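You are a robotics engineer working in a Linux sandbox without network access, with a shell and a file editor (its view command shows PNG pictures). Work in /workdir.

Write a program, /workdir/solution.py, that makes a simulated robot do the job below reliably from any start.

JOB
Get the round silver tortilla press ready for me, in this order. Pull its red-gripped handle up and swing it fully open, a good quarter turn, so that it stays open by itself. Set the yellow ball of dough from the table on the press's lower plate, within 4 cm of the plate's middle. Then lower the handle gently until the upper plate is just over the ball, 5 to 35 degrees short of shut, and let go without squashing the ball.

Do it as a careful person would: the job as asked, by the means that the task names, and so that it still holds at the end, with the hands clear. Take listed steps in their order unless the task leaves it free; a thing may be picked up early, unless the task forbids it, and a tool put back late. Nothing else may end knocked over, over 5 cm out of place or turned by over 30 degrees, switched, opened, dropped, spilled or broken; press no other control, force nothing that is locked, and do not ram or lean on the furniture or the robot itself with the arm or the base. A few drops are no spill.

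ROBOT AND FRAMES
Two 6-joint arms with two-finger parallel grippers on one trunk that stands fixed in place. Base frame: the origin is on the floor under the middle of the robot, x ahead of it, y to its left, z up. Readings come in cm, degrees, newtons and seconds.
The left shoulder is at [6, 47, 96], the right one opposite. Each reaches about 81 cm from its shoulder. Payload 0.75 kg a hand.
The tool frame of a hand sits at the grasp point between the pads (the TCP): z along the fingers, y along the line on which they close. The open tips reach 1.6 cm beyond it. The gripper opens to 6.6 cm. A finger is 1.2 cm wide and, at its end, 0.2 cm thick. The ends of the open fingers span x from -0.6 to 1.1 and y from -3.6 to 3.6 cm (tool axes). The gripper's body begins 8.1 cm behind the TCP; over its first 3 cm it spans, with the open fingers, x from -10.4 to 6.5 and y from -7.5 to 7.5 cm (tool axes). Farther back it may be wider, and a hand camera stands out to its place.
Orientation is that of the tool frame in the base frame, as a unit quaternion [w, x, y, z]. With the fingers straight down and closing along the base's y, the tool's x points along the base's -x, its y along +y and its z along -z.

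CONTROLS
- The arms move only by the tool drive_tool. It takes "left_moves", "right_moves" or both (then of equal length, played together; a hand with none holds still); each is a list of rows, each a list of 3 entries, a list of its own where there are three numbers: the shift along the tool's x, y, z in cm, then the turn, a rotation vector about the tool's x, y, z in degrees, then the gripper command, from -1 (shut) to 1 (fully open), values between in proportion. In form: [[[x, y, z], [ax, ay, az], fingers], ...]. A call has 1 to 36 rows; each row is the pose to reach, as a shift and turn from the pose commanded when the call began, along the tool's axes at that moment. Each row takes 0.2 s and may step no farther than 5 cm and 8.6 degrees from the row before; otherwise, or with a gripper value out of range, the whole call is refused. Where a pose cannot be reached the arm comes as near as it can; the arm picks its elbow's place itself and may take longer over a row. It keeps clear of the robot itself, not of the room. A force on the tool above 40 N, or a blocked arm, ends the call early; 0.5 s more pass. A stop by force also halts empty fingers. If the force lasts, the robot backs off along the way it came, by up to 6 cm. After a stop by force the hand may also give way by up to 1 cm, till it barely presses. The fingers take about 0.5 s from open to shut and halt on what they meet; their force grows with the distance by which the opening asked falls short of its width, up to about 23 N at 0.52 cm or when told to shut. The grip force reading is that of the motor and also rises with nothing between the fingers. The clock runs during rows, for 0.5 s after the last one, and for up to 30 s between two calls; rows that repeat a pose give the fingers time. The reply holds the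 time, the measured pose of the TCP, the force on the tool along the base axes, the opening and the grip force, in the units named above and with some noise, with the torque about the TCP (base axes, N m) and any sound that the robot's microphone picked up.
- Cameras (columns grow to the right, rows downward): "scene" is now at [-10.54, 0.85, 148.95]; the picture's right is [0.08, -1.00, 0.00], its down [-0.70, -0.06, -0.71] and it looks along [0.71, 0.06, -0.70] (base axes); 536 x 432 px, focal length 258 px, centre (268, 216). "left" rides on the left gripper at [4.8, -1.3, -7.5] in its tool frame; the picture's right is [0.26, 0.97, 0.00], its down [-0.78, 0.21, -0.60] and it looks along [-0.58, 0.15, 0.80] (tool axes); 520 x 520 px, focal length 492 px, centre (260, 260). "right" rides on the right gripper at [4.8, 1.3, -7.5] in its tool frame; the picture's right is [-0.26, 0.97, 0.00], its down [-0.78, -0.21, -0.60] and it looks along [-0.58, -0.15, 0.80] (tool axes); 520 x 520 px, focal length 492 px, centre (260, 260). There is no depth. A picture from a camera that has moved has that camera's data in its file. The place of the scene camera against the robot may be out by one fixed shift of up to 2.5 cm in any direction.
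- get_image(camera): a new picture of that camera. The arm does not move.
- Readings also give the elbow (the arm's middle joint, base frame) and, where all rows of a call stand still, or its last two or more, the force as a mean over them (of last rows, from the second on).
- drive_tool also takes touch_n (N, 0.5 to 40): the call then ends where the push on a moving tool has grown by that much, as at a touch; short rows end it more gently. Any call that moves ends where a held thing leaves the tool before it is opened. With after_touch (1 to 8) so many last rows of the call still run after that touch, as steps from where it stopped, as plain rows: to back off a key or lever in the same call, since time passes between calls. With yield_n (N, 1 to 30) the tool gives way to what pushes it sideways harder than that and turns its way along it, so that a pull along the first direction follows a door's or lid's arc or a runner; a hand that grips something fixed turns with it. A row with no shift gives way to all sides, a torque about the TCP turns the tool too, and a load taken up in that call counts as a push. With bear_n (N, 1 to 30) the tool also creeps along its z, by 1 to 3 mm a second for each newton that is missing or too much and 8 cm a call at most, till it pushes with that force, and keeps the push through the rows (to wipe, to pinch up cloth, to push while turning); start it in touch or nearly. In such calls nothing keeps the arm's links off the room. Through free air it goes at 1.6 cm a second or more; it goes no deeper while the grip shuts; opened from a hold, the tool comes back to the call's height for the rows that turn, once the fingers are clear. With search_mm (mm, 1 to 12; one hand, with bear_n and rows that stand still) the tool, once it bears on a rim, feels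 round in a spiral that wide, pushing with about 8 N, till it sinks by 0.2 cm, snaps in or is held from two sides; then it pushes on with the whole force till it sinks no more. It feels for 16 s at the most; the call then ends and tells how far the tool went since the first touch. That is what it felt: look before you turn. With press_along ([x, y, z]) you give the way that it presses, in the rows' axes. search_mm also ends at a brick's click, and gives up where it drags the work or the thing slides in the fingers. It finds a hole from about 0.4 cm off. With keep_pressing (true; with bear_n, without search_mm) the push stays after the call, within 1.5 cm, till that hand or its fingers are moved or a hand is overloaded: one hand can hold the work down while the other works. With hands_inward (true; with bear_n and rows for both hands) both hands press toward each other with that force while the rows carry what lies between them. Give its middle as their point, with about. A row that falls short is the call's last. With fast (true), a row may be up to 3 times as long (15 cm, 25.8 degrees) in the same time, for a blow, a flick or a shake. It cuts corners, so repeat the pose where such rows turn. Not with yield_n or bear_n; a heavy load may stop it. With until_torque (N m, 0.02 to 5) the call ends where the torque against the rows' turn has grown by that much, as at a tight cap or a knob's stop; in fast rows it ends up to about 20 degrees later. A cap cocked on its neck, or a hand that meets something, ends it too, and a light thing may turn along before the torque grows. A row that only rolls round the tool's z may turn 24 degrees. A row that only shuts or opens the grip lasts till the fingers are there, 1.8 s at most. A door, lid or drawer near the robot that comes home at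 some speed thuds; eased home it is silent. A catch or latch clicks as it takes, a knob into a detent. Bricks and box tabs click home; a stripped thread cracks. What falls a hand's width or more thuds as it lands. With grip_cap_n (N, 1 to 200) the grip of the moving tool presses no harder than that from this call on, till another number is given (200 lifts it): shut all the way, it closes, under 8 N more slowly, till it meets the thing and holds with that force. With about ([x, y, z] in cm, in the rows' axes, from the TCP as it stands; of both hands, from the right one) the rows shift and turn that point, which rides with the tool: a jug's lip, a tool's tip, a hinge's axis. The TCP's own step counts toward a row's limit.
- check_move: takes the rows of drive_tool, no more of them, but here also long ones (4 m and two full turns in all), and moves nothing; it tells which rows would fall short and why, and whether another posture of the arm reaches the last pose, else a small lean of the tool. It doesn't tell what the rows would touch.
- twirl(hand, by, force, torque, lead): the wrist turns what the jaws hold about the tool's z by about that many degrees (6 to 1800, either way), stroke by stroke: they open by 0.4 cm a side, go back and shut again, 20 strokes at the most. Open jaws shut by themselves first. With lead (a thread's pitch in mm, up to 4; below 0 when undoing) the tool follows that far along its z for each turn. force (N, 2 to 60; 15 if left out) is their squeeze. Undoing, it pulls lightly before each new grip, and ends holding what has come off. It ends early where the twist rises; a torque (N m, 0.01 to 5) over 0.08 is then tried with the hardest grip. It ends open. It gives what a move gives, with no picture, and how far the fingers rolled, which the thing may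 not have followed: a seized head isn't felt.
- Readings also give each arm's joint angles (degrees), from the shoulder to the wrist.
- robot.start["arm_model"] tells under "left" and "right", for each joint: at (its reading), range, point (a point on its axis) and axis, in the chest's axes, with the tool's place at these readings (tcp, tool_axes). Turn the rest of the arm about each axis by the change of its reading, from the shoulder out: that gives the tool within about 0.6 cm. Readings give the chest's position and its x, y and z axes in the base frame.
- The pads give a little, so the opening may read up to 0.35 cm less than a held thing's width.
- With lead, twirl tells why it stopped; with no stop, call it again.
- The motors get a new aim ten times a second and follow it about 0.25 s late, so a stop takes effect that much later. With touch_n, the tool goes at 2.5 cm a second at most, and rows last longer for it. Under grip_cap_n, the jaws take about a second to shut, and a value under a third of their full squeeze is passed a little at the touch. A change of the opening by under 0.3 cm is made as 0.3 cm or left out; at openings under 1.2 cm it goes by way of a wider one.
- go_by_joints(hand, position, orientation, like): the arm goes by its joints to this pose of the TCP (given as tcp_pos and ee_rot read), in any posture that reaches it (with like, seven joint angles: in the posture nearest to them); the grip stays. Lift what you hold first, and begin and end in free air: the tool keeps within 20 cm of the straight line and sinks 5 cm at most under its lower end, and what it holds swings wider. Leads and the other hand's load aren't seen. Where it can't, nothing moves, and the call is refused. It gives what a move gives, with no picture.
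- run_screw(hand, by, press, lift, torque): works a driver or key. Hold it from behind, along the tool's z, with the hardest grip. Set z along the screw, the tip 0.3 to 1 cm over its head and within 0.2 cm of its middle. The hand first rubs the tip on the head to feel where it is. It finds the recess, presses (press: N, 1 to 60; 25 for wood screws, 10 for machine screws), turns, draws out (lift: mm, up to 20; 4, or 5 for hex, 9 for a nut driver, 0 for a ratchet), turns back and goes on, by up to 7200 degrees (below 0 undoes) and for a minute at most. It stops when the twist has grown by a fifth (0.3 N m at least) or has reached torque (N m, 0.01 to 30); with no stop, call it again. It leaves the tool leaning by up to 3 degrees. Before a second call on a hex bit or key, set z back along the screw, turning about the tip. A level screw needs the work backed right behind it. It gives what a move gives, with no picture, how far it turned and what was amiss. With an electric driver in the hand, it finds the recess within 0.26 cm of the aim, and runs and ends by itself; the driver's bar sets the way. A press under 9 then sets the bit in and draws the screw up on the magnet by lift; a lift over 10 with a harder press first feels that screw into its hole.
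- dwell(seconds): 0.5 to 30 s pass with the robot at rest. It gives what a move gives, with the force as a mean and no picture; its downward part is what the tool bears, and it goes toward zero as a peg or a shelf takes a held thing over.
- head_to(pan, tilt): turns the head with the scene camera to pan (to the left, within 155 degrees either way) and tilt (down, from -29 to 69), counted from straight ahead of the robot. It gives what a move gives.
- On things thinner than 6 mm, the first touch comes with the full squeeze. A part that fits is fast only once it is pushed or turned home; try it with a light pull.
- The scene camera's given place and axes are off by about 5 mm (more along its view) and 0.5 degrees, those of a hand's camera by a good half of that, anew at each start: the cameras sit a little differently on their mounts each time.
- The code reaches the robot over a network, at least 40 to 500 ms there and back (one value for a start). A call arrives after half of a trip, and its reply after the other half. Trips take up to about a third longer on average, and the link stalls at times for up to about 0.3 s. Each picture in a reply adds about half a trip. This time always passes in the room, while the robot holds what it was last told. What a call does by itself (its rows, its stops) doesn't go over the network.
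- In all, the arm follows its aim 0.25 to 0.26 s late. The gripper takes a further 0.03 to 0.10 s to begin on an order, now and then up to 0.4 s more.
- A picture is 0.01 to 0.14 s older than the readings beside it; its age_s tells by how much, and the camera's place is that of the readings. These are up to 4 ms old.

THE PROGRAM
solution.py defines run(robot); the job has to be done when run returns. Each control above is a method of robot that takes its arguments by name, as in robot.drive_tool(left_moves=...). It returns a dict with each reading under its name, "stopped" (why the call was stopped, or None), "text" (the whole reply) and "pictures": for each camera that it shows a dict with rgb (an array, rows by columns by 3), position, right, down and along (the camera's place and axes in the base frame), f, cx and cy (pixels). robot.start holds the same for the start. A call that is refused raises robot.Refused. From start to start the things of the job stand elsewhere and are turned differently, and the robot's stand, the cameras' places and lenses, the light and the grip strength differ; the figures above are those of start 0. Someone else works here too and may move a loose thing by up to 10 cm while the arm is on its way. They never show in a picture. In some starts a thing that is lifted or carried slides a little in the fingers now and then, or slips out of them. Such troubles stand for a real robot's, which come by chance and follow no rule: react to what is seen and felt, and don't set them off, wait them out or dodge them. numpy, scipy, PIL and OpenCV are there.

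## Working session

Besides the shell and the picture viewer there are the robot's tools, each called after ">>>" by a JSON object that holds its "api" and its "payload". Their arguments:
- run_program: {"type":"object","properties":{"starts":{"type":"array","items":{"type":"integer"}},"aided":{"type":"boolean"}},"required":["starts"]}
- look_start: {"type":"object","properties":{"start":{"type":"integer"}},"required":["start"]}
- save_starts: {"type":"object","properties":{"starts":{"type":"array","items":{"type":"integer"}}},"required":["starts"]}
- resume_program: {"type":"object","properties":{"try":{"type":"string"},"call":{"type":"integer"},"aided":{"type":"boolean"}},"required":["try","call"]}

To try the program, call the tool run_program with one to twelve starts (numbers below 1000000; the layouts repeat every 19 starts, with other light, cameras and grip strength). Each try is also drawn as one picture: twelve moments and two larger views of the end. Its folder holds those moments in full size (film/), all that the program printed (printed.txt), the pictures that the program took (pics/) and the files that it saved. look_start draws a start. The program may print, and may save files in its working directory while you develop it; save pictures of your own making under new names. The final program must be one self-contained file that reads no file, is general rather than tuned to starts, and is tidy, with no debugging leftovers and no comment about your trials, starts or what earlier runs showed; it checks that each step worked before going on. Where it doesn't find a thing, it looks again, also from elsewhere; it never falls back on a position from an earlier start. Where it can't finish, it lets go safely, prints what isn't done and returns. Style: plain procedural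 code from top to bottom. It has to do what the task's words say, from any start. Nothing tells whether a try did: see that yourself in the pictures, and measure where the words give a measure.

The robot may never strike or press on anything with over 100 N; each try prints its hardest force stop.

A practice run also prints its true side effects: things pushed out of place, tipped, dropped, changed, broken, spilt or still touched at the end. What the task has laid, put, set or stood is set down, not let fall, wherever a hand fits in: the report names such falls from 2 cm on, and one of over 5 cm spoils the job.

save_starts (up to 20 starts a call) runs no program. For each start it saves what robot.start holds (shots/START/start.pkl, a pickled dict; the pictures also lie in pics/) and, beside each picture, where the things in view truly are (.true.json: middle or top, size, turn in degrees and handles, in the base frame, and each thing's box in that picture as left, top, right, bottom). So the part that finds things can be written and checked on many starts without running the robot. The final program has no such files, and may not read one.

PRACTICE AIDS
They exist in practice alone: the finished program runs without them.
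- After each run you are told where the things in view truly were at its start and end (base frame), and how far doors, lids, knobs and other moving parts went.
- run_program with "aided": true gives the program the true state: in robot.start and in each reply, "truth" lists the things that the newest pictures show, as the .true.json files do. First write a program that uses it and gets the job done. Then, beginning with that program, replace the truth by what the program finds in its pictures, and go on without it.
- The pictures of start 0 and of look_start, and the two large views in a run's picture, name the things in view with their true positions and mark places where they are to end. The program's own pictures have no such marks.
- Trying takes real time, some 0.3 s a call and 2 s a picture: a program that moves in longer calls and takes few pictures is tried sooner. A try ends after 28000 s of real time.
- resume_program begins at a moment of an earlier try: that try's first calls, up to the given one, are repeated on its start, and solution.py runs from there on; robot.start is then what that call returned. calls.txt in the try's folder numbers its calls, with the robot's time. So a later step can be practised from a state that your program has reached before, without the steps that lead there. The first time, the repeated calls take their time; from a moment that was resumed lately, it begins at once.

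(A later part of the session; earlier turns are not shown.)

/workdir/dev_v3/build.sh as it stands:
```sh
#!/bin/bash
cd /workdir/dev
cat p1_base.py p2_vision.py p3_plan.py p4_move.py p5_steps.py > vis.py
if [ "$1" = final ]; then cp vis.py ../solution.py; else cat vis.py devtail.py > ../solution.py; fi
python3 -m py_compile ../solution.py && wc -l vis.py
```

```bash
cd /workdir/dev; cat p5_steps.py; cat devtail.py
```

```text
# ---------------------------------------------------------------- the handle

def choose_hold(rig, end, marks):
    """The best (hand, hold) for taking the lever to an angle, or None.

    A shut lever is rather lifted by the left arm: the right one would have to begin at full stretch,
    where the friction of its joints reads as a large force.
    """
    plans = []
    for hand in SIDE:
        known = [(hold, bonus) for arm, hold, bonus in marks if arm == hand]
        merit, hold = plan_stroke(hand, press_for(rig, hand), end, known)
        if hold is not None:
            plans.append((merit + (hand == "left" and rig.press.angle < 45), hand, hold))
    return max(plans)[1:] if plans else None


def sight_grip(rig, end):
    """Bring a hand before the grip and find the grip with its camera, till plan and view agree.

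    Gives the (hand, hold) that is set for a stroke to this angle, or None if the hand doesn't see the grip.
    """
    marks = list(rig.failed)
    for tries in range(5):
        choice = choose_hold(rig, end, marks)
        hand, hold = choice or choose_hold(rig, rig.press.angle, marks) or (None, None)
        if hand is None:
            break
        park(rig, "left" if hand == "right" else "right")
        press = press_for(rig, hand)
        (pos,), (rot,) = on_grip(press, hold, press.angle)
        there = travel(rig, hand, pos - rot @ GRIP_LOOKS[0], rot, press)
        middle = see_grip(rig, hand, press, 3.0) if there else None
        if middle is None:
            rig.failed.append((hand, hold, -1.5))
            return None
        rig.sighted.add(hand)
        for arm in {hand} | (set(SIDE) - rig.sighted):
            rig.shift[arm] = middle - grip_middle(rig.press)
        if choice and (norm(middle - grip_middle(press)) < 1.2 or tries > 2):
            return choice
        marks = rig.failed + [(hand, hold, 0.5)]
    raise NotDone("neither hand can move the handle that far")


def holds_grip(rig, hand):
    return 1.5 < opening(rig, hand) < 3.2


def let_go(rig, hand):
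    """Take the strain off the arm, open the fingers and draw them back."""
    pos, rot = tool_pose(rig, hand)
    drive(rig, hand, *line(rig.aim[hand], (pos + SAG, rot), 0.5))
    widths = np.linspace(opening(rig, hand), JAW_SPAN, 5)[1:].clip(0, JAW_SPAN)
    set_jaws(rig, hand, np.r_[2 * widths / JAW_SPAN - 1, 1, 1])
    back_off(rig, hand)


def take_grip(rig, hand, hold):
    """Shut a hand round the grip that it has sighted.

    Gives the press as the hand finds it from close by, or None with the hand open and drawn back.
    """
    press = press_for(rig, hand)
    (pos,), (rot,) = on_grip(press, hold, press.angle)
    there = settle(rig, hand, pos - rot @ GRIP_LOOKS[1], rot, 0.5)
    middle = see_grip(rig, hand, press, 1.0) if there else None
    if middle is not None:
        rig.shift[hand] = middle - grip_middle(rig.press)
        press = press_for(rig, hand)
        (pos,), (rot,) = on_grip(press, hold, press.angle)
        if settle(rig, hand, pos, rot, 0.3):
            set_jaws(rig, hand, [0.5, 0.1, -0.2, -1, -1, -1], grip_cap_n=GRIP_SQUEEZE)
            if holds_grip(rig, hand):
                return press
    rig.failed.append((hand, hold, -1.5))
    let_go(rig, hand)
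    return None


def swing(rig, hand, press, hold, end, pace):
    """Move the held lever along its arc by so many degrees a row. Tells whether it got to the end."""
    angles = np.linspace(press.angle, end, int(abs(end - press.angle) / pace) + 2)
    pos, rot = on_grip(press, hold, angles)
    fade = np.clip(1 - abs(angles - press.angle) / 30, 0, 1)[:, None]
    pos = pos + SAG + fade * (rig.aim[hand][0] - pos[0] - SAG)
    rot = as_matrix(fade * as_vector(rig.aim[hand][1] @ rot[0].T)) @ rot
    through = follow(rig, hand, pos[1:], rot[1:])
    press.angle = end if through else lever_angle(press, hold, tool_pose(rig, hand)[0])
    return through and holds_grip(rig, hand)


def rest_lever(rig, hand, press, hold):
    """Lower the held lever till the ball bears it, and draw the hand back. Tells whether that went well.

    For the last part the fingers open and the grip lies on the lower one, so that nothing can push
    it down. The hand camera shows when it parts from that finger.
    """
    if not swing(rig, hand, press, hold, 44.0, 2.0):
        return False
    pos, rot = tool_pose(rig, hand)
    angle = lever_angle(press, hold, pos)
    press = moved(press, pos - on_grip(press, hold, angle)[0][0])
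    up = np.sign(rot[2, 1])
    offset = np.array([0, up * (JAW_SPAN / 2 - GRIP_RADIUS), 0])
    shares = np.r_[0, 0, 0, np.linspace(0, 1, 10)]
    widths = np.where(shares > 0, np.interp(shares, [0, 1], [opening(rig, hand), JAW_SPAN]), 0)
    pos, rot = on_grip(press, hold, angle - 6 * shares)
    drive(rig, hand, pos + SAG + rotate(rot, np.outer(shares, offset)), rot, 2 * widths / JAW_SPAN - 1)
    rig.jaws[hand], heights = 1.0, []
    for press.angle in np.arange(angle - 6, 4, -3):
        (pos,), (rot,) = on_grip(press, hold, press.angle)
        if press.angle < angle - 7:
            follow(rig, hand, *line(rig.aim[hand], (pos + SAG + rot @ offset, rot), 0.3))
        middle = see_grip(rig, hand, press, 1.0)
        if middle is None:
            if press.angle < ON_BALL - 2:
                break
            continue
        pos, rot = tool_pose(rig, hand)
        axis = grip_axes(press, press.angle)[:, 1]
        _, across, ahead = (middle + axis * ((pos - middle) @ axis) - pos) @ rot
        heights.append(up * across)
        print("ride", round(press.angle, 1), round(up * across + abs(offset[1]), 2), round(ahead, 2), round((pos - middle) @ axis, 2))
        if heights[-1] > min(heights[-4:]) + (0.7 if press.angle < ON_BALL + 8 else 1.8):
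            break
        offset[2] += np.clip(0.4 * (ahead - GRIP_HELD[2]), -0.5, 0.5)
    back_off(rig, hand)
    rig.press.angle = ON_BALL
    return True


def move_lever(rig, end):
    """Make one stroke of the lever to an angle. Where that fails, let go of it where it rests."""
    choice = sight_grip(rig, end)
    press = choice and take_grip(rig, *choice)
    if not press:
        return
    (hand, hold), start = choice, press.angle
    if end == ON_BALL and rest_lever(rig, hand, press, hold):
        return
    if end == ON_BALL or not swing(rig, hand, press, hold, end, 2.0):
        rig.failed.append((hand, hold, -1.5))
        if holds_grip(rig, hand) and press.angle < UPRIGHT - 5:
            swing(rig, hand, press, hold, min(start + 1, UPRIGHT), 2.0)
    rig.press.angle = press.angle
    let_go(rig, hand)


def open_press(rig):
    """Stand the lever up, then take it anew and swing it to its stop: no one hold reaches all the way."""
    rig.failed = []
    for tries in range(10):
        survey(rig)
        if rig.press.angle > FULLY_OPEN - (3 if tries < 4 else 6):
            return
        move_lever(rig, UPRIGHT if rig.press.angle < UPRIGHT - 15 else FULLY_OPEN)
    raise NotDone("the press doesn't stay fully open")


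def lower_lever(rig):
    """Bring the lever back upright, then take it anew and rest it on the ball."""
    rig.failed = []
    for _ in range(8):
        move_lever(rig, UPRIGHT if rig.press.angle > UPRIGHT + 12 else ON_BALL)
        pic = survey(rig)
        if rig.press.angle < 5:
            raise NotDone("the press has shut too far")
        if rig.press.angle < 35:
            return
        ball = find_ball(pic, rig.press)
        if ball is not None and norm(to_press(rig.press, ball)[:2]) > 3.6:
            raise NotDone("the ball has left the plate's middle")
    raise NotDone("the handle isn't low enough")


# ---------------------------------------------------------------- the ball

def holds_ball(rig):
    return 2.7 < opening(rig, "right") < 5.4


def ball_in_hand(rig):
    """Where the held ball lies in the tool frame, or None if the fingers are empty."""
    if not holds_ball(rig):
        return None
    pos, rot = tool_pose(rig, "right")
    found = see_ball(rig, pos + rot @ BALL_HELD, 1.0)
    return BALL_HELD if found is None else (found - pos) @ rot


def take_ball(rig, press, ball, rot, doubt):
    """Close the right hand softly on the ball, if that is within the doubt of its place and stays there.

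    Gives where it lies in the tool frame, or None with the hand open and drawn back.
    """
    if not travel(rig, "right", ball - rot @ BALL_LOOKS[0], rot, press):
        return None
    for doubt, offset in zip((doubt, 1.8, 1.4), [*BALL_LOOKS[1:], BALL_HELD]):
        expected, ball = ball, see_ball(rig, ball, doubt)
        if (ball is None or norm(ball[:2] - expected[:2]) > doubt
                or not settle(rig, "right", ball - rot @ offset, rot, 0.25)):
            back_off(rig, "right", 4)
            return None
    set_jaws(rig, "right", [-1] * 10, grip_cap_n=BALL_SQUEEZE)
    held = ball_in_hand(rig)
    if held is None or norm(held - BALL_HELD) > 1.2:
        let_go(rig, "right")
        return None
    return held


def set_ball_down(rig, place, rot):
    """Lower the held ball till its middle is at this place, open the fingers and draw them back."""
    for height, within, step in ((HOVER, 0.4, 1.0), (0.45, 0.3, 0.3)):
        held = ball_in_hand(rig)
        if held is not None:
            settle(rig, "right", place + [0, 0, height] - rot @ held, rot, within, step)
    if not holds_ball(rig):
        back_off(rig, "right", 4)
    set_jaws(rig, "right", [0.6, 0.8, 1, 1, 1])
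    back_off(rig, "right")


def carry_ball(rig, press, ball, place, rot, held):
    """Carry the held ball from where it was expected and set it down at a place, or else on the way there.

    Where the hand has found the ball tells by how much the arm's readings are off, and so corrects the place.
    """
    pos, axes = tool_pose(rig, "right")
    miss = pos + axes @ held - ball
    print("miss", miss.round(2), "held", held.round(2))
    offset = np.r_[miss[:2] / max(norm(miss[:2]) / 2.2, 1.15), miss[2]]
    press, place = moved(press, offset), place + offset
    carry = plan_carry(press, ball + miss, rot, place)
    if carry is None:
        let_go(rig, "right")
        return
    _, way, axes = carry
    corners = [rig.aim["right"], *zip(way + SAG, axes)]
    parts = [line(a, b, 0.1, 0.3) for a, b in zip(corners, corners[1:])]
    if follow(rig, "right", *spaced(*map(np.concatenate, zip(*parts)), 1.8)):
        set_ball_down(rig, place, axes[-1])
    else:
        rig.reading = rig.robot.dwell(seconds=0.5)
        pos, axes = tool_pose(rig, "right")
        below = pos + axes @ held
        set_ball_down(rig, np.r_[below[:2], rest_height(press, below)], axes)


def load_press(rig):
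    """Move the ball till it is seen on the plate. From beside the hinge it first goes to a clearing."""
    misses = 0
    for _ in range(14):
        ball = find_ball(survey(rig), rig.press)
        if rig.press.angle < UPRIGHT:
            raise NotDone("the press has fallen shut")
        ball = search_ball(rig) if ball is None or misses % 3 == 2 else to_press(rig.press, ball)
        if norm(ball[:2]) < 2.8:
            return
        press = press_for(rig, "right")
        ball, place, clearing = from_press(press, [ball, ON_PLATE, CLEARING])
        merit, rot = plan_pick(press, ball, place)
        if merit < -2.2 and norm(clearing - ball) > 5:
            other_merit, other = plan_pick(press, ball, clearing)
            if other_merit > merit + 1.8:
                place, rot = clearing, other
        if rot is None:
            raise NotDone("the ball is out of reach")
        held = take_ball(rig, press, ball, rot, 5.5 if misses else 3.8)
        misses = misses + 1 if held is None else 0
        if held is not None:
            carry_ball(rig, press, ball, place, rot, held)
    raise NotDone("the ball isn't on the plate")


# ---------------------------------------------------------------- the job

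def work_through(rig):
    """Do the steps in their order. Gives None, or the words for what is left undone."""
    steps = [("open the press", open_press), ("set the ball on the plate", load_press),
             ("lower the handle", lower_lever)]
    for number, (_, step) in enumerate(steps):
        try:
            step(rig)
        except (NotDone, rig.robot.Refused) as problem:
            return f"{', '.join(name for name, _ in steps[number:])}. Reason: {problem}"
    return None


def run(robot):
    rig = SimpleNamespace(robot=robot, reading=robot.start, view=None, press=None, shift={}, sighted=set(),
                          failed=[], aim={}, jaws={}, camera_error={})
    for hand in SIDE:
        rig.aim[hand], rig.jaws[hand] = tool_pose(rig, hand), 1.0
        rig.camera_error[hand] = camera_error(as_arrays(robot.start["pictures"][hand]), *tool_pose(rig, hand),
                                              hand, opening(rig, hand))
    for _ in range(2):
        undone = work_through(rig)
        if undone is None:
            print(f"Done: the ball is on the plate and the handle rests {rig.press.angle:.0f} degrees short of shut.")
            return
    for hand in SIDE:
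        with suppress(NotDone):
            park(rig, hand)
    print(f"Not done: {undone}.")


# ---- development logging
import functools, json as _json, pickle as _pickle
_log = open("log.txt", "w")
_truth = {}
def _w(*a):
    print(*a, file=_log, flush=True)
def _f(x):
    if isinstance(x, np.ndarray): return str(np.round(x, 2).tolist()) if x.size <= 4 else f"<{x.shape}>"
    if isinstance(x, SimpleNamespace):
        return f"P({_f(x.origin)} yaw {x.yaw:.1f} ang {x.angle:.1f} {np.round(getattr(x,'match',()),2)})" if hasattr(x, "origin") else ""
    if isinstance(x, dict): return ""
    if isinstance(x, (tuple, list)): return "(" + " ".join(_f(v) for v in x) + ")"
    if isinstance(x, float): return f"{x:.2f}"
    return str(x)
class _Proxy:
    def __init__(s, r): s._r = r; s.start = r.start; s.Refused = r.Refused; s.n = 0
    def __getattr__(s, k):
        f = getattr(s._r, k)
        def g(**kw):
            s.n += 1
            r = f(**kw)
            if k == "get_image":
                T = {t["name"]: t for t in r.get("truth", [])}; _truth.update(T)
                L, B, P = T.get("tortilla press lever"), T.get("masa ball"), T.get("tortilla press plate")
                _w(f"   #{s.n} pic {kw['camera']}", "| TRUE lever", L and (L["now"], L["pivot"], L["handles"][0]), "plate", P and P.get("top"), "ball", B and (B["centre"], B["size"], B["tilt"]))
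            elif k == "drive_tool":
                h = "left" if "left_moves" in kw else "right"
                ex = [l for l in r["text"].split("\n") if not l.startswith(("left_", "right_", "chest", "head pan", "t:", "left joints", "right joints"))]
                _w(f"   #{s.n} t={r['t']} {h} n={len(kw[h+'_moves'])} p={r[h+'_tcp_pos']} F={r[h+'_ft_force']} w={r[h+'_gripper_width']} g={r[h+'_grasp_force']} q={r[h+'_joint angles']}", r["stopped"] or "", ex or "")
            else: _w(f"   #{s.n}", k, kw)
            return r
        return g
def _trace(name):
    f = globals()[name]
    def g(*a, **k):
        r = f(*a, **k)
        _w(name, _f([v for v in a if not isinstance(v, dict)]), "->", _f(r))
        return r
    globals()[name] = g
def _keep(name):
    f = globals()[name]
    def g(*a, **k):
        r = f(*a, **k)
        _pickle.dump((name, a, r, dict(_truth)), open(f"{name}_{_proxy.n:03d}.pkl", "wb"))
        return r
    globals()[name] = g
for _n in ("find_press", "locate_press", "find_ball", "locate_grip", "locate_ball"): _keep(_n)
for _n in ("find_press", "locate_press", "find_ball", "see_grip", "see_ball", "settle", "travel", "choose_hold", "plan_pick", "take_grip", "take_ball", "ball_in_hand", "swing", "rest_lever", "search_ball", "set_ball_down", "camera_error"): _trace(_n)
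_run, _print = run, print
def print(*a, **k):
    if "file" in k or str(a[0]).startswith(("Done", "Not")): _print(*a, **k)
    if "file" not in k: _print("PRINT", *a, file=_log, flush=True)
def run(robot):
    global _proxy
    _proxy = _Proxy(robot)
    _run(_proxy)
    if _SIDEVIEW and _rig[0].press.angle < 35:
        rig = _rig[0]; press = press_for(rig, "right")
        rot = turn("z", 50) @ turn("y", -50) @ DOWN @ turn("z", 0)
        if travel(rig, "right", from_press(press, [0, 0, 4.4]) - rot @ [-9, 0, 15], rot, press): picture(rig, "right")
        park(rig, "right")
_SIDEVIEW = False
_rig = []
_survey = survey
def survey(rig):
    _rig[:] = [rig]
    return _survey(rig)
_TIP = False
_open_press = open_press
def open_press(rig):
    if _TIP:
        ball = find_ball(survey(rig), rig.press); press = press_for(rig, "right")
        rot = turn("z", 20) @ turn("y", 20) @ DOWN
        held = take_ball(rig, press, ball, rot, 5.0)
        pos, axes = tool_pose(rig, "right"); ball = pos + axes @ held
        rot2 = turn("z", 20) @ turn("y", -50) @ DOWN
        glide(rig, "right", pos + [0, 0, 4], rot)
        glide(rig, "right", ball + [0, 0, 4] - rot2 @ held, rot2)
        settle(rig, "right", ball + [0, 0, 0.9] - rot2 @ held, rot2, 0.2, 0.3)
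        set_jaws(rig, "right", [0.6, 0.8, 1, 1, 1]); back_off(rig, "right"); picture(rig, "right")
    _open_press(rig)
```

```bash
cd /workdir/dev; ./build.sh; ls /workdir; ls /workdir/tries 2>/dev/null | tail -30; cat lg.sh; cat t_carry.py; cat t_map.py; cat t_clear.py
```

```text
1209 vis.py
__pycache__
dev
dev_v1
dev_v2
dev_v3
pics
runs
shots
solution.py
start0
#!/bin/bash
# compact log: lg.sh RUN [from] [to]
sed 's/ q=\[[^]]*\] */ /; s/<(3, 3)>//; s/P([^)]*)) ->/) ->/; s/ plate \[[^]]*\]//; s/, \[4.7, 4.7, 3.2\]//; s/TRUE lever/L/' /workdir/runs/$1/log.txt | sed 's/^\(see_grip\|take_ball\|swing\|plan_pick\|rest_lever\) (\(.*\)P([^)]*)/\1 (\2/' | sed "s/ \['stops so far[^]]*\]//; s/(the readings are from after the stop)//" | sed -n "${2:-1},${3:-9999}p" | cut -c1-${4:-230}
import json,glob,time,sys
from vis import *
def layouts():
    for s in range(19):
        T={t['name']:t for t in json.load(open(f'/workdir/shots/{s}/pics/000_scene.true.json'))['things']}
        yield s,np.array(T['tortilla press lever']['pivot'])-PIVOT,np.array(T['masa ball']['centre'])
def describe(press,ball,place):
    t=time.time();m,rot=plan_pick(press,ball,place)
    if rot is None: return 'none %.1fs'%(time.time()-t)
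    c,way,ax=plan_carry(press,ball,rot,place)
    b=to_press(press,way+rotate(ax,BALL_HELD))
    fr=clearance('right',way,ax,press,press.angle,'carry')
    hd=np.degrees(np.arctan2(ax[:,1,2],ax[:,0,2]))
    return 'merit %.1f carry %.1f tilt %.0f roll %d head %.0f %.0f %.0f front %.1f top %.1f len %.0f ease %.1f free %.1f@%d %.1fs'%(m,c,np.degrees(np.arccos(-rot[2,2])),rot[2,0]>0,hd[0],hd[len(hd)//2],hd[-1],b[:,0].min(),b[:,2].max()-1.6,norm(np.diff(b,axis=0)).sum(),ease('right',way,ax),fr.min(),fr.argmin(),time.time()-t)
if __name__=='__main__':
  for s,O,B in layouts():
    press=SimpleNamespace(origin=O,yaw=0.,angle=105.)
    if s%2==int(sys.argv[1]): print(s,O[:2],(B-O)[:2].round(0),describe(press,B,O+[0,0,4.4]),flush=True)
import sys
from vis import *
for px,py in [[(33,0),(43,5)],[(38,-5),(48,-5)]][int(sys.argv[1])]:
    O=np.array([px,py,76.]);press=SimpleNamespace(origin=O,yaw=0.,angle=105.)
    print(px,py,'columns y:',list(range(-49,-14,4))+[-15])
    for x in range(-12,15,4):
        row=[]
        for y in list(range(-49,-14,4))+[-15]:
            B=O+[x,y,1.6];C=O+[np.clip(x,-3,3),PIVOT[1]-21,1.6]
            m,r=plan_pick(press,B,C) if norm(C-B)>5 else (-np.inf,None)
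            if r is None: m,r=plan_pick(press,B,O+[0,0,4.4]);row.append('  -- ' if r is None else 'd%4.1f'%m)
            else: row.append(' %4.1f'%m)
        print('%3d'%x,' '.join(row),flush=True)
from t_carry import *
for s,O,B in layouts():
    if s not in (3,8,14,18): continue
    press=SimpleNamespace(origin=O,yaw=0.,angle=105.)
    b=B-O
    C=O+[np.clip(b[0],-3,3),PIVOT[1]-21,1.6]
    print(s,O[:2],b.round(1),'\n  to clearing',describe(press,B,C),'\n  on',describe(press,C,O+[0,0,4.4]),flush=True)
O=np.array([38,0,76.]);press=SimpleNamespace(origin=O,yaw=0.,angle=105.)
for b in [(-5,2,4.4),(5,-3,4.4),(0,6,4.4),(-11,0,1.6),(-11.5,-10,1.6),(-6,10,2.7),(0,17,1.6),(12,-20,1.6),(-12,-35,1.6),(14,-42,1.6),(12,0,1.6)]:
    print(b,describe(press,O+b,O+[0,0,4.4]),flush=True)
```

```bash
cd /workdir/dev; ls ../runs | tail -30; nproc; ./lg.sh $(ls ../runs | grep 1019) 1 400 210 | grep -n "" | sed -n 45,140p
```

```text
014_start19
014_start3
014_start9
015_start0
015_start7
016_start1001
016_start1002
016_start1003
016_start1004
016_start1005
016_start1006
016_start1007
016_start1008
016_start1009
016_start1010
017_start1003
018_start1003
019_start1003
020_start1011
020_start1012
020_start1013
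020_start1014
020_start1015
020_start1016
020_start1017
020_start1018
020_start1019
020_start1020
020_start1021
020_start1022
2
45:travel ( right [27.63, -14.9, 109.37]  ) -> True
46:   #24 pic right | L None plate None ball None
47:see_grip ( right  3.00) -> [35.6, -11.18, 105.82]
48:   #25 t=59.2 right n=7 p=[32.33, -13.03, 106.85] F=[-3.7, -8.0, 1.6] w=6.59 g=0.0 
49:   #26 t=60.0 right n=1 p=[32.48, -12.48, 106.11] F=[-1.5, -11.4, 0.4] w=6.59 g=0.0 
50:settle ( right [32.34, -12.5, 106.22]  0.50) -> True
51:   #27 pic right | L None plate None ball None
52:see_grip ( right  1.00) -> [34.96, -11.28, 105.99]
53:   #28 t=61.6 right n=4 p=[35.78, -11.0, 105.96] F=[-6.2, -10.5, 1.0] w=6.59 g=0.1 
54:settle ( right [35.89, -10.91, 106.02]  0.30) -> True
55:   #29 t=66.1 right n=6 p=[35.85, -10.79, 105.97] F=[-4.6, -6.9, 0.5] w=1.92 g=7.5 
56:take_grip ( right (67.50 0.00 0.00 0.00 0.00)) -> P([35.15, -0.16, 75.49] yaw -1.0 ang 84.6 [])
57:   #30 t=68.9 right n=11 p=[35.72, -19.65, 104.68] F=[0.5, 6.9, 0.9] w=1.92 g=8.6 
58:swing ( right  (67.50 0.00 0.00 0.00 0.00) 105.00 2.00) -> True
59:   #31 t=69.9 right n=2 p=[35.73, -19.67, 104.65] F=[-3.7, 1.3, -0.8] w=1.92 g=8.4 
60:   #32 t=71.9 right n=6 p=[35.86, -19.66, 104.6] F=[0.9, -0.6, -6.8] w=6.59 g=0.1 
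61:   #33 t=74.2 right n=8 p=[29.7, -21.78, 103.88] F=[4.7, 11.2, -7.1] w=6.59 g=0.1 
62:   #34 t=79.2 right n=22 p=[24.33, -54.31, 107.61] F=[-1.2, -0.1, -7.6] w=6.59 g=0.1 
63:   #35 t=83.4 right n=18 p=[29.05, -45.0, 110.11] F=[-0.4, 1.1, -5.7] w=6.59 g=0.0 
64:travel ( right [29.0, -45.0, 110.0]  ) -> True
65:   #36 pic scene | L None plate None ball None
66:find_press () -> P([34.11, -1.39, 76.0] yaw -1.0 ang 105.1 [])
67:   #37 pic scene | L None plate None ball None
68:find_press () -> P([34.07, -1.37, 76.0] yaw -1.0 ang 105.2 [])
69:find_ball () -> [38.52, -30.53, 77.6]
70:plan_pick ( [39.7, -29.14, 77.09] [35.25, 0.02, 79.89]) -> (-1.64 )
71:   #38 t=92.5 right n=14 p=[28.88, -29.43, 84.83] F=[-6.6, -7.7, 2.8] w=6.59 g=0.0 
72:travel ( right [28.72, -29.14, 84.06]  ) -> True
73:   #39 pic right | L None plate None ball None
74:see_ball ( [39.7, -29.14, 77.09] 3.80) -> [38.12, -30.16, 77.68]
75:   #40 t=95.5 right n=7 p=[33.9, -30.16, 81.67] F=[-7.6, -6.6, 5.4] w=6.59 g=0.1 
76:settle ( right [34.14, -30.16, 81.61]  0.25) -> True
77:   #41 pic right | L None plate None ball None
78:see_ball ( [38.12, -30.16, 77.68] 1.80) -> [38.44, -29.78, 77.82]
79:   #42 t=98.6 right n=4 p=[37.46, -29.7, 79.97] F=[-8.3, -4.7, 5.6] w=6.59 g=0.0 
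80:settle ( right [37.31, -29.78, 79.96]  0.25) -> True
81:   #43 pic right | L None plate None ball None
82:see_ball ( [38.44, -29.78, 77.82] 1.40) -> [38.47, -29.55, 77.81]
83:   #44 t=100.9 right n=2 p=[38.23, -29.5, 78.67] F=[-8.8, -3.7, 6.7] w=6.59 g=0.0 
84:settle ( right [38.26, -29.55, 78.64]  0.25) -> True
85:   #45 t=104.9 right n=10 p=[38.42, -29.48, 78.65] F=[-5.2, -2.0, 4.6] w=4.48 g=3.8 
86:   #46 pic right | L None plate None ball None
87:see_ball ( [38.64, -29.48, 77.82] 1.00) -> [38.57, -29.55, 77.84]
88:ball_in_hand () -> [0.35, -0.07, 0.75]
89:take_ball (  [39.7, -29.14, 77.09]  3.80) -> [0.35, -0.07, 0.75]
90:PRINT miss [-1.13 -0.41  0.75] held [ 0.35 -0.07  0.75]
91:   #47 t=111.6 right n=22 p=[26.14, -5.84, 83.9] F=[-0.2, -7.1, -0.1] w=2.27 g=0.1 stopped in row 21 (right hand): the held thing left the tool; the commanded pose is now the measured one ['stopped in row 21 (r
92:   #48 dwell {'seconds': 0.5}
93:ball_in_hand () -> None
94:ball_in_hand () -> None
95:   #49 t=114.2 right n=4 p=[23.83, -5.74, 85.86] F=[0.9, -2.1, -9.0] w=0.0 g=10.5 
96:   #50 t=116.2 right n=5 p=[23.83, -5.69, 86.08] F=[-0.4, -1.2, -7.1] w=6.59 g=0.1 
97:   #51 t=118.4 right n=8 p=[19.98, -4.62, 91.59] F=[0.9, -1.3, -7.7] w=6.59 g=0.0 
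98:set_ball_down ( [26.29, -5.98, 78.94] ) -> None
99:   #52 t=123.2 right n=21 p=[29.16, -45.1, 110.78] F=[-8.6, 0.0, -8.5] w=6.59 g=0.1 
100:travel ( right [29.0, -45.0, 110.0]  ) -> True
101:   #53 pic scene | L None plate None ball None
102:find_press () -> P([34.1, -1.4, 76.0] yaw -1.0 ang 105.1 [])
103:find_ball () -> None
104:   #54 t=128.9 right n=20 p=[23.35, -5.93, 106.47] F=[-7.6, -17.5, -9.8] w=6.59 g=0.0 
105:travel ( right [23.6, -5.85, 105.49]  ) -> True
106:   #55 pic right | L None plate None ball None
107:locate_press () -> P([31.95, -0.5, 76.0] yaw -1.0 ang 105.1 [])
108:find_ball (P([31.95, -0.5, 76.0] yaw -1.0 ang 105.1 []) <(520, 520)>) -> [37.64, 11.9, 78.7]
109:   #56 t=132.4 right n=8 p=[23.14, -19.38, 105.96] F=[7.0, 12.2, 3.2] w=6.59 g=0.1 
110:travel ( right [22.72, -19.7, 105.49]  ) -> True
111:   #57 pic right | L None plate None ball None
112:locate_press () -> P([31.32, -0.35, 76.0] yaw -1.0 ang 105.1 [])
113:find_ball (P([31.32, -0.35, 76.0] yaw -1.0 ang 105.1 []) <(520, 520)>) -> None
114:   #58 t=135.2 right n=8 p=[23.15, -31.27, 106.19] F=[7.4, 8.7, 4.9] w=6.59 g=0.2 
115:travel ( right [22.7, -31.51, 105.49]  ) -> True
116:   #59 pic right | L None plate None ball None
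117:locate_press () -> P([38.58, -6.1, 76.0] yaw -1.0 ang 105.1 [])
118:find_ball (P([38.58, -6.1, 76.0] yaw -1.0 ang 105.1 []) <(520, 520)>) -> None
119:   #60 t=138.1 right n=9 p=[13.13, -17.66, 106.31] F=[-2.0, -11.6, -8.5] w=6.59 g=0.1 
120:travel ( right [12.94, -17.34, 105.49]  ) -> True
121:   #61 pic right | L None plate None ball None
122:locate_press () -> P([32.12, -1.62, 76.0] yaw -1.0 ang 105.1 [])
123:find_ball (P([32.12, -1.62, 76.0] yaw -1.0 ang 105.1 []) <(520, 520)>) -> None
124:   #62 t=141.7 right n=11 p=[28.96, -32.47, 104.26] F=[-0.3, 1.2, 7.2] w=6.59 g=0.0 
125:travel ( right [28.84, -32.53, 102.96]  ) -> True
126:   #63 pic right | L None plate None ball None
127:locate_press () -> P([38.45, -3.46, 76.0] yaw -1.0 ang 105.1 [])
128:find_ball (P([38.45, -3.46, 76.0] yaw -1.0 ang 105.1 []) <(520, 520)>) -> None
129:   #64 t=144.3 right n=8 p=[23.13, -42.41, 106.13] F=[9.4, 3.1, 4.8] w=6.59 g=0.0 
130:travel ( right [22.52, -42.51, 105.49]  ) -> True
131:   #65 pic right | L None plate None ball None
132:locate_press () -> None
133:find_ball (P([38.45, -3.46, 76.0] yaw -1.0 ang 105.1 []) <(520, 520)>) -> None
134:   #66 t=150.1 right n=22 p=[21.55, 1.47, 104.04] F=[-7.1, -20.2, -9.3] w=6.59 g=0.1 
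135:travel ( right [21.68, 1.71, 102.96]  ) -> True
136:   #67 pic right | L None plate None ball None
137:locate_press () -> None
138:find_ball (P([38.45, -3.46, 76.0] yaw -1.0 ang 105.1 []) <(520, 520)>) -> None
139:   #68 t=155.7 right n=22 p=[37.58, -37.66, 120.15] F=[10.7, 4.6, 9.0] w=6.59 g=0.1 
140:   #69 t=157.7 right n=7 p=[29.68, -44.89, 110.49] F=[11.2, 1.9, 6.3] w=6.59 g=0.2 
```

```bash
cd /workdir/dev; (python3 t_carry.py 0 & python3 t_carry.py 1; wait) | sort -n
```

```text
0 [43.  0.] [  8. -35.] merit -0.7 carry -0.9 tilt 46 roll 0 head 0 -18 -14 front -10.9 top 4.3 len 47 ease 2.3 free 1.5@19 4.7s
1 [43.  0.] [  4. -30.] merit -0.7 carry -0.9 tilt 46 roll 0 head 0 -18 -21 front -9.4 top 4.3 len 41 ease 1.4 free 1.6@27 5.0s
2 [38.  0.] [ -4. -21.] merit -1.0 carry -1.2 tilt 35 roll 0 head 15 5 -18 front -10.3 top 5.6 len 32 ease 2.2 free 1.5@12 2.8s
3 [33.  0.] [  8. -18.] none 3.7s
4 [38. -5.] [  4. -33.] merit -1.3 carry -1.5 tilt 35 roll 0 head -15 2 -9 front -10.6 top 4.8 len 45 ease 2.5 free 1.4@16 5.7s
5 [43.  5.] [ -1. -25.] merit -0.7 carry -0.9 tilt 35 roll 0 head 0 -26 4 front -11.8 top 4.3 len 37 ease 1.4 free 1.5@18 4.4s
6 [43.  0.] [  1. -37.] merit -0.8 carry -1.0 tilt 46 roll 0 head -15 -28 -15 front -10.2 top 4.3 len 45 ease 2.3 free 1.5@16 5.7s
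7 [38.  5.] [  4. -27.] merit -1.2 carry -1.4 tilt 35 roll 0 head 0 -5 1 front -10.7 top 5.3 len 42 ease 2.2 free 1.5@14 5.6s
8 [43.  5.] [  5. -17.] none 2.8s
9 [48. -5.] [ -4. -34.] merit -0.6 carry -0.9 tilt 35 roll 1 head -15 -15 -11 front -10.8 top 4.3 len 41 ease 2.2 free 1.5@27 4.7s
10 [43.  5.] [  3. -29.] merit -0.7 carry -0.9 tilt 46 roll 0 head 0 -9 0 front -10.2 top 4.3 len 41 ease 1.8 free 1.5@16 4.0s
11 [43.  0.] [  2. -23.] merit -0.6 carry -0.8 tilt 46 roll 0 head 15 -27 -10 front -11.1 top 4.3 len 37 ease 2.9 free 1.5@16 3.1s
12 [33.  0.] [  4. -29.] merit -1.6 carry -1.8 tilt 35 roll 0 head 0 10 -14 front -10.9 top 5.7 len 43 ease 2.0 free 1.4@28 4.0s
13 [38. -5.] [  7. -30.] merit -1.3 carry -1.5 tilt 35 roll 0 head -15 -3 -7 front -11.0 top 4.9 len 47 ease 2.7 free 1.5@15 4.9s
14 [38.  0.] [  6. -18.] none 2.5s
15 [43.  5.] [  0. -39.] merit -0.8 carry -1.0 tilt 46 roll 0 head -15 -19 -1 front -10.6 top 4.3 len 48 ease 1.6 free 1.6@26 3.7s
16 [38.  5.] [  9. -27.] merit -1.2 carry -1.4 tilt 35 roll 0 head 0 7 2 front -10.9 top 5.1 len 45 ease 2.3 free 1.5@24 4.2s
17 [43.  0.] [  7. -32.] merit -0.7 carry -0.9 tilt 46 roll 0 head 0 -14 -9 front -11.3 top 4.3 len 45 ease 2.9 free 1.5@23 4.4s
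18 [43. -5.] [ -5. -21.] merit -2.7 carry -2.2 tilt 24 roll 0 head 135 36 -7 front -11.7 top 6.9 len 38 ease 1.3 free 1.4@20 5.3s
```

```bash
cd /workdir/dev; cat t_z.py; python3 t_z.py 2>&1 | tail -40
```

```text
import re,glob,sys,numpy as np
rows=[]
for f in sorted(sum((glob.glob(f'../runs/{g}/log.txt') for g in sys.argv[1:]),[])):
    L=open(f).read().split('\n');true=None;errs=[];miss=None
    for l in L:
        m=re.search(r'pic right.*ball \((\[[^]]*\])',l)
        if m: true=np.array(eval(m[1]))
        m=re.match(r'see_ball .*-> (\[.*\])',l)
        if m and true is not None: err=np.array(eval(m[1]))-true
        if l.startswith('ball_in_hand') and 'None' not in l: errs.append(err)
        if l.startswith('PRINT miss'): errs=errs[-1:];miss=np.array(re.findall(r'-?\d+\.\d*',l)[:3],float)
        m=re.match(r'set_ball_down \( (\[[^]]*\])',l)
        if m and len(errs)>=3 and eval(m[1])[2]>79:
            print(f[8:-8],'pick',errs[0].round(1),'plate',errs[-1].round(1),'miss',miss,'dz %.2f'%(errs[-1][2]-errs[0][2]),'target err %.2f'%(eval(m[1])[2]-errs[-1][2]-80.4));rows.append([*errs[0],*errs[-1],*miss])
R=np.array(rows);d=R[:,3:6]-R[:,:3];print(d.mean(0),d.std(0))
print('regress dz on miss z',np.polyfit(R[:,8],d[:,2],1))
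for i in (0,1):
    shift=R[:,i]-R[:,6+i]
    print([ (k,round(np.std(shift+k*R[:,6+i]-R[:,3+i]),2),round(np.mean(shift+k*R[:,6+i]-R[:,3+i]),2)) for k in (0,.3,.6,.8,1)])
Traceback (most recent call last):
  File "/workdir/dev/t_z.py", line 15, in <module>
    R=np.array(rows);d=R[:,3:6]-R[:,:3];print(d.mean(0),d.std(0))
                       ~^^^^^^^
IndexError: too many indices for array: array is 1-dimensional, but 2 were indexed
```

```bash
cd /workdir/dev; ls ../runs/020_start1019 ../runs/020_start1019/pics | head -150 | tr '\n' ' '; cat pk.py; cat mont.py
```

```text
../runs/020_start1019: calls.txt film film.png find_ball_037.pkl find_ball_053.pkl find_ball_055.pkl find_ball_057.pkl find_ball_059.pkl find_ball_061.pkl find_ball_063.pkl find_ball_065.pkl find_ball_067.pkl find_ball_071.pkl find_ball_073.pkl find_ball_075.pkl find_ball_077.pkl find_ball_079.pkl find_ball_081.pkl find_ball_083.pkl find_ball_085.pkl find_press_003.pkl find_press_019.pkl find_press_036.pkl find_press_037.pkl find_press_053.pkl find_press_070.pkl find_press_071.pkl locate_ball_039.pkl locate_ball_041.pkl locate_ball_043.pkl locate_ball_046.pkl locate_ball_055.pkl locate_ball_073.pkl locate_grip_005.pkl locate_grip_007.pkl locate_grip_009.pkl locate_grip_022.pkl locate_grip_024.pkl locate_grip_027.pkl locate_press_055.pkl locate_press_057.pkl locate_press_059.pkl locate_press_061.pkl locate_press_063.pkl locate_press_065.pkl locate_press_067.pkl locate_press_073.pkl locate_press_075.pkl locate_press_077.pkl locate_press_079.pkl locate_press_081.pkl locate_press_083.pkl locate_press_085.pkl log.txt pics printed.txt solution.py  ../runs/020_start1019/pics: 000_left.json 000_left.png 000_right.json 000_right.png 000_scene.json 000_scene.png 003_scene.json 003_scene.png 006_left.json 006_left.png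 008_left.json 008_left.png 010_left.json 010_left.png 024_scene.json 024_scene.png 028_right.json 028_right.png 031_right.json 031_right.png 034_right.json 034_right.png 046_scene.json 046_scene.png 047_scene.json 047_scene.png 050_right.json 050_right.png 052_right.json 052_right.png 055_right.json 055_right.png 059_right.json 059_right.png 068_scene.json 068_scene.png 070_right.json 070_right.png 073_right.json 073_right.png 075_right.json 075_right.png 077_right.json 077_right.png 080_right.json 080_right.png 082_right.json 082_right.png 085_right.json 085_right.png 088_scene.json 088_scene.png 089_scene.json 089_scene.png 091_right.json 091_right.png 094_right.json 094_right.png 096_right.json 096_right.png 098_right.json 098_right.png 101_right.json 101_right.png 103_right.json 103_right.png 105_right.json 105_right.png import sys,pickle,glob,cv2,numpy as np
import vis
from vis import *
def load(f): return pickle.load(open(f,'rb'))
def draw(f,redo=False,k=None):
    name,a,r,T=load(f);pic=a[0]
    if redo: r=getattr(vis,name)(*a)
    im=np.ascontiguousarray(pic['rgb']).copy()
    if name=='locate_ball' and r is not None:
        barrel = np.vstack([ring(BALL_RADIUS, 0), *(ring(BALL_END_RADIUS, z * BALL_HALF_HEIGHT) for z in (-1, 1))])
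        cv2.polylines(im,[cv2.convexHull(np.round((project(pic,r+barrel)-.5)*16).astype(np.int32))],True,(0,255,0),1,cv2.LINE_AA,4)
    if name=='locate_grip' and r is not None:
        octagon = ring(GRIP_RADIUS, 0, 8) @ turn("z", 22.5)
        corners = np.vstack([octagon[:, [0, 2, 1]] + [0, end * GRIP_LENGTH / 2, 0] for end in (-1, 1)])
        cv2.polylines(im,[cv2.convexHull(np.round((project(pic,r[0]+corners@r[1].T)-.5)*16).astype(np.int32))],True,(0,255,0),1,cv2.LINE_AA,4)
    if name=='find_ball' and r is not None: cv2.circle(im,tuple(project(pic,r).astype(int)),12,(0,255,0),1)
    if name=='find_press' and r is not None:
        fx,m=press_edges()
        for u in project(pic,from_press(r,np.vstack([fx[:,0],swung(m[:,0],r.angle)]))): im[int(np.clip(u[1],0,431)),int(np.clip(u[0],0,535))]=(0,255,0)
    if name.startswith('find'):
        u=project(pic,[42,-10,80]).astype(int);x0=int(np.clip(u[0]-110,0,316));y0=int(np.clip(u[1]-120,0,212))
        im=cv2.resize(im[y0:y0+220,x0:x0+220],(520,520),interpolation=cv2.INTER_CUBIC)
    cv2.putText(im,f.split('/')[-2][4:]+' '+f[-7:-4]+(' NONE' if r is None else ''),(5,510),0,.7,(0,255,255),2)
    return im
def sheet(files,cols=4,size=390,redo=False,out='/tmp/m.png'):
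    ims=[cv2.resize(draw(f,redo),(size,size),interpolation=cv2.INTER_AREA) for f in files]
    while len(ims)%cols: ims.append(ims[0]*0)
    cv2.imwrite(out,np.vstack([np.hstack(ims[i:i+cols]) for i in range(0,len(ims),cols)])[:,:,::-1])
if __name__=='__main__':
    redo='-r' in sys.argv;A=[x for x in sys.argv[1:] if x!='-r']
    sheet(A[2:],int(A[0]),int(A[1]),redo)
import sys,glob
from PIL import Image, ImageDraw
def mont(files,out,cols=3,size=None):
    ims=[Image.open(f).convert('RGB') for f in files]
    w=size or 536;h=int(w*520/536)
    W=Image.new('RGB',(w*cols,h*((len(ims)+cols-1)//cols)))
    for i,(f,im) in enumerate(zip(files,ims)):
        k=w/536;im=im.resize((int(im.width*k),int(im.height*k)),Image.LANCZOS) if k!=1 else im
        ImageDraw.Draw(im).text((3,3),f.split('/')[-1],fill=(0,255,255))
        W.paste(im,(w*(i%cols),h*(i//cols)))
    W.save(out)
if __name__=='__main__':
    cols=int(sys.argv[1]);size=int(sys.argv[2]);mont(sys.argv[3:],'/tmp/m.png',cols,size)
```

```bash
cd /workdir/dev; python3 mont.py 3 500 ../runs/020_start1019/pics/{068_scene,070_right,073_right,077_right,085_right,059_right}.png; ls ../runs | head -80 | tr '\n' ' '; python3 t_z.py '01[0-4]*' '00*' | tail -30
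```

```text
002_start0 003_start7 004_start26 004_start45 004_start64 004_start83 005_start7 006_start0 007_start0 009_start0 010_start0 011_start18 011_start19 011_start3 011_start7 011_start8 011_start9 012_start19 012_start3 012_start8 012_start9 013_start12 013_start14 013_start19 013_start2 013_start4 013_start9 014_start12 014_start19 014_start3 014_start9 015_start0 015_start7 016_start1001 016_start1002 016_start1003 016_start1004 016_start1005 016_start1006 016_start1007 016_start1008 016_start1009 016_start1010 017_start1003 018_start1003 019_start1003 020_start1011 020_start1012 020_start1013 020_start1014 020_start1015 020_start1016 020_start1017 020_start1018 020_start1019 020_start1020 020_start1021 020_start1022 012_start19 pick [ 1.6 -1.   0.7] plate [ 1.  -1.4  0.2] miss [ 2.13 -0.2   0.58] dz -0.44 target err 0.27
012_start3 pick [-0.3 -0.5 -0.2] plate [ 0.1 -0.4 -0.5] miss [-0.67 -1.21  1.44] dz -0.21 target err -0.22
012_start8 pick [0.4 1.1 0.3] plate [0.1 0.6 0.3] miss [ 0.38 -1.27  0.08] dz 0.04 target err -0.07
012_start9 pick [-0.7 -0.6 -0.4] plate [-0.  -0.4 -0.8] miss [-1.05  0.16  0.8 ] dz -0.36 target err 0.22
013_start12 pick [ 0.8 -1.   0.1] plate [ 0.8 -1.  -0.1] miss [-0.69  1.07  0.9 ] dz -0.20 target err 0.07
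013_start14 pick [ 0.4 -0.4 -0.1] plate [ 0.5 -0.5 -0. ] miss [-0.48 -0.91 -0.1 ] dz 0.04 target err -0.02
013_start2 pick [-0.6  0.2 -0.3] plate [-0.3  0.3 -0.3] miss [-0.82  1.64  1.32] dz 0.02 target err -0.22
013_start4 pick [ 0.   0.2 -0.1] plate [-0.3  0.5 -0.2] miss [ 1.08 -0.63  0.53] dz -0.06 target err -0.02
013_start9 pick [-0.8 -0.6 -0.4] plate [-0.1 -0.4 -0.8] miss [-0.93  0.56  1.16] dz -0.31 target err 0.14
014_start12 pick [ 0.5 -1.  -0.2] plate [ 0.5 -0.9 -0.1] miss [-1.21  1.61  0.63] dz 0.09 target err -0.18
014_start19 pick [ 1.7 -0.8  0.9] plate [ 0.7 -1.2  0.3] miss [-1.41 -0.92  0.34] dz -0.60 target err 0.55
014_start3 pick [-0.2 -0.5 -0.3] plate [ 0.1 -0.4 -0.4] miss [-1.21 -0.56  1.47] dz -0.14 target err 0.02
014_start9 pick [-0.5 -0.9 -0.4] plate [-0.1 -0.4 -0.7] miss [-2.64 -0.85  1.12] dz -0.23 target err 0.06
[ 0.05        0.00692308 -0.18153846] [0.45907935 0.29126738 0.20053184]
regress dz on miss z [-0.04500294 -0.14598614]
[(0, np.float64(1.01), np.float64(0.53)), (0.3, np.float64(0.71), np.float64(0.35)), (0.6, np.float64(0.47), np.float64(0.18)), (0.8, np.float64(0.4), np.float64(0.07)), (1, np.float64(0.46), np.float64(-0.05))]
[(0, np.float64(1.11), np.float64(0.11)), (0.3, np.float64(0.83), np.float64(0.07)), (0.6, np.float64(0.56), np.float64(0.04)), (0.8, np.float64(0.4), np.float64(0.02)), (1, np.float64(0.29), np.float64(-0.01))]
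```

View /tmp/m.png

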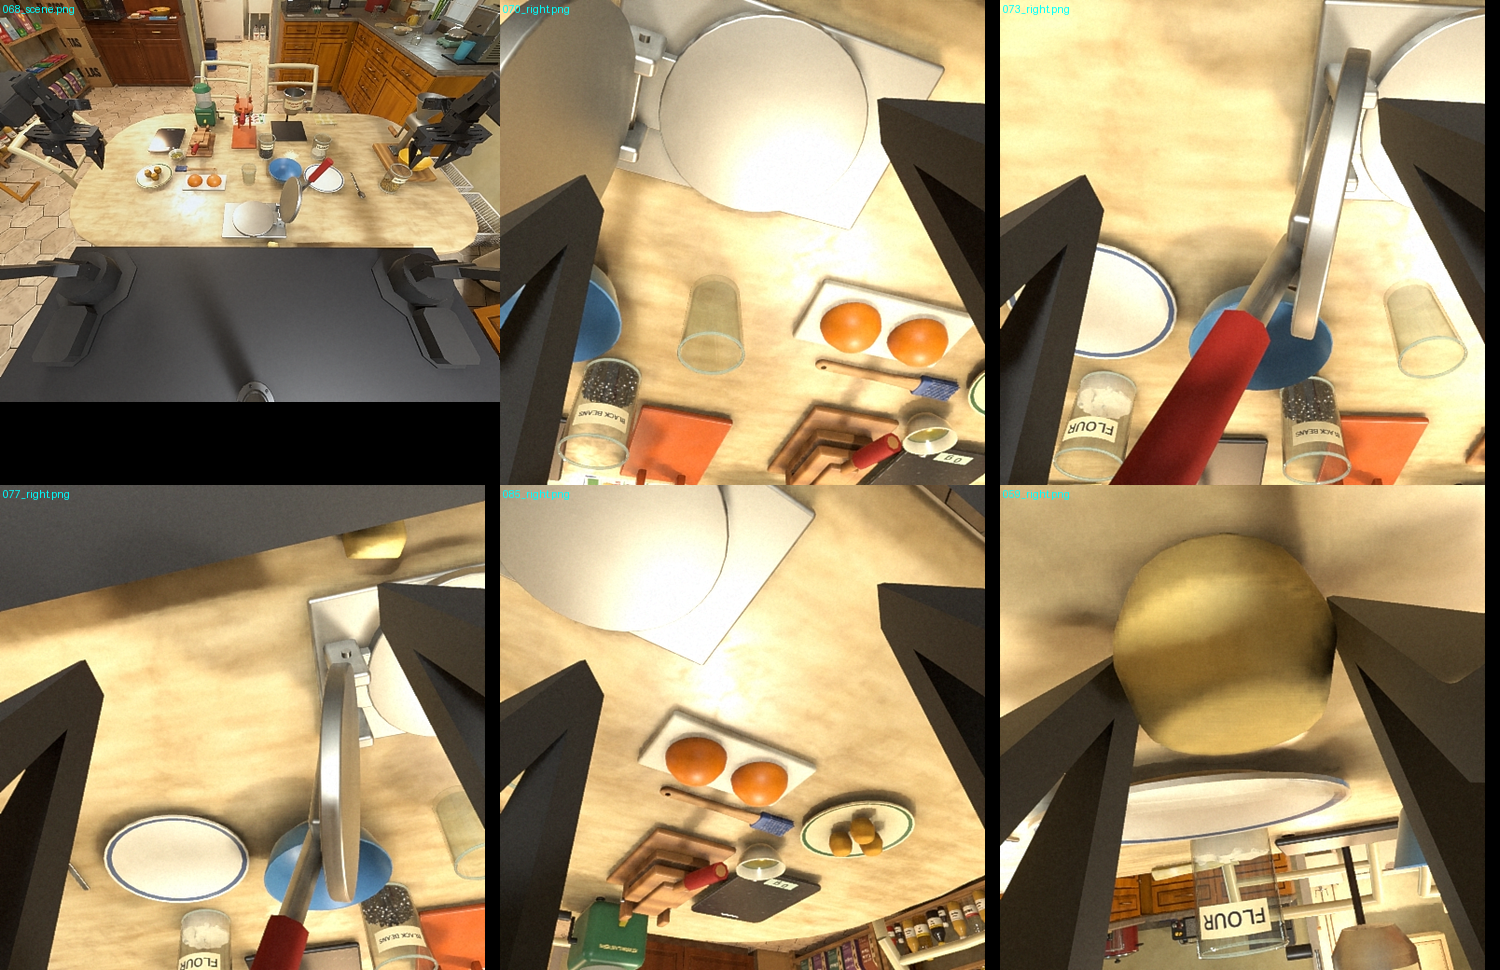

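```bash
cd /workdir/dev; sed -n 55,64p ../runs/020_start1019/calls.txt | cut -c1-400; cat ../runs/020_start1019/printed.txt | cut -c1-300 | head; for r in ../runs/020_start10*; do echo $r; grep -A4 "PRINT miss" $r/log.txt | grep -v "^see\|pic right\|ball_in" | sed 's/ F=.*//' | tr '\n' ' '; echo; done
```

```text
55 129.1 s get_image
56 132.4 s drive_tool
57 132.5 s get_image
58 135.2 s drive_tool
59 135.3 s get_image
60 138.1 s drive_tool
61 138.3 s get_image
62 141.7 s drive_tool
63 141.8 s get_image
64 144.3 s drive_tool
Not done: set the ball on the plate, lower the handle. Reason: the ball can't be found.
../runs/020_start1011
PRINT miss [-0.2  -0.74  0.13] held [ 0.43 -0.05  0.77]    #50 t=131.3 right n=22 p=[30.13, -8.67, 83.64]    #51 t=133.6 right n=7 p=[38.21, -3.95, 83.28] 
../runs/020_start1012
PRINT miss [-0.06 -0.66 -0.75] held [0.25 0.15 0.75]    #61 t=126.4 right n=11 p=[45.72, -25.98, 79.15] -- PRINT miss [ 0.26 -0.56 -0.77] held [0.33 0.05 0.85]    #82 t=174.7 right n=22 p=[38.34, 1.69, 82.96]    #83 t=176.3 right n=5 p=[43.85, 5.37, 83.01] 
../runs/020_start1013
PRINT miss [ 0.34 -1.1   0.28] held [0.13 0.04 0.99]    #52 t=134.2 right n=22 p=[34.17, -3.27, 83.03]    #53 t=136.5 right n=7 p=[42.5, 2.12, 83.33] 
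../runs/020_start1014
PRINT miss [-0.49 -0.9  -1.27] held [ 0.27 -0.02  0.77]    #48 t=118.6 right n=22 p=[32.32, 2.32, 82.91]    #49 t=120.4 right n=5 p=[37.97, 5.62, 82.93] 
../runs/020_start1015
PRINT miss [-0.47 -0.9  -0.56] held [-0.08 -0.06  0.87]    #51 t=118.0 right n=11 p=[45.52, -23.98, 78.87] -- PRINT miss [ 1.02 -1.15  0.36] held [0.41 0.04 0.58]    #83 t=188.7 right n=22 p=[36.24, 2.44, 83.02]    #84 t=190.7 right n=6 p=[42.76, 6.65, 83.04] 
../runs/020_start1016
PRINT miss [-0.43  0.01  1.26] held [ 0.36 -0.18  0.71]    #59 t=138.2 right n=22 p=[41.29, -8.36, 82.61]    #60 t=140.0 right n=5 p=[46.63, -4.6, 82.84] 
../runs/020_start1017
PRINT miss [-1.31 -0.32 -1.47] held [ 0.52 -0.01  0.75]    #49 t=113.7 right n=22 p=[37.07, 4.57, 83.42]    #50 t=115.3 right n=4 p=[41.71, 6.79, 83.49] 
../runs/020_start1018
PRINT miss [-0.1  -0.92  0.41] held [0.25 0.01 0.59]    #47 t=120.8 right n=22 p=[41.46, -1.01, 82.96]    #48 t=122.0 right n=2 p=[43.05, 0.43, 83.09] 
../runs/020_start1019
PRINT miss [-1.13 -0.41  0.75] held [ 0.35 -0.07  0.75]    #47 t=111.6 right n=22 p=[26.14, -5.84, 83.9]    #48 dwell {'seconds': 0.5} 
../runs/020_start1020
PRINT miss [-1.39 -0.7   1.16] held [ 0.08 -0.04  0.84]    #51 t=115.3 right n=22 p=[27.01, -11.41, 84.3]    #52 t=117.8 right n=9 p=[37.19, -4.36, 83.26] 
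../runs/020_start1021
PRINT miss [-2.25  0.31  0.26] held [0.41 0.07 0.49]    #58 t=139.3 right n=11 p=[39.75, -30.03, 80.25] -- PRINT miss [ 0.3  -1.    0.23] held [ 0.33 -0.    0.62]    #77 t=185.7 right n=22 p=[34.49, -4.05, 83.27]    #78 t=187.4 right n=5 p=[39.29, 0.01, 83.4] 
../runs/020_start1022
PRINT miss [-0.76 -1.63  0.84] held [ 0.27 -0.01  0.65]    #58 t=131.3 right n=22 p=[33.31, -6.12, 82.46]    #59 t=134.1 right n=11 p=[43.19, 4.74, 83.82] 
```

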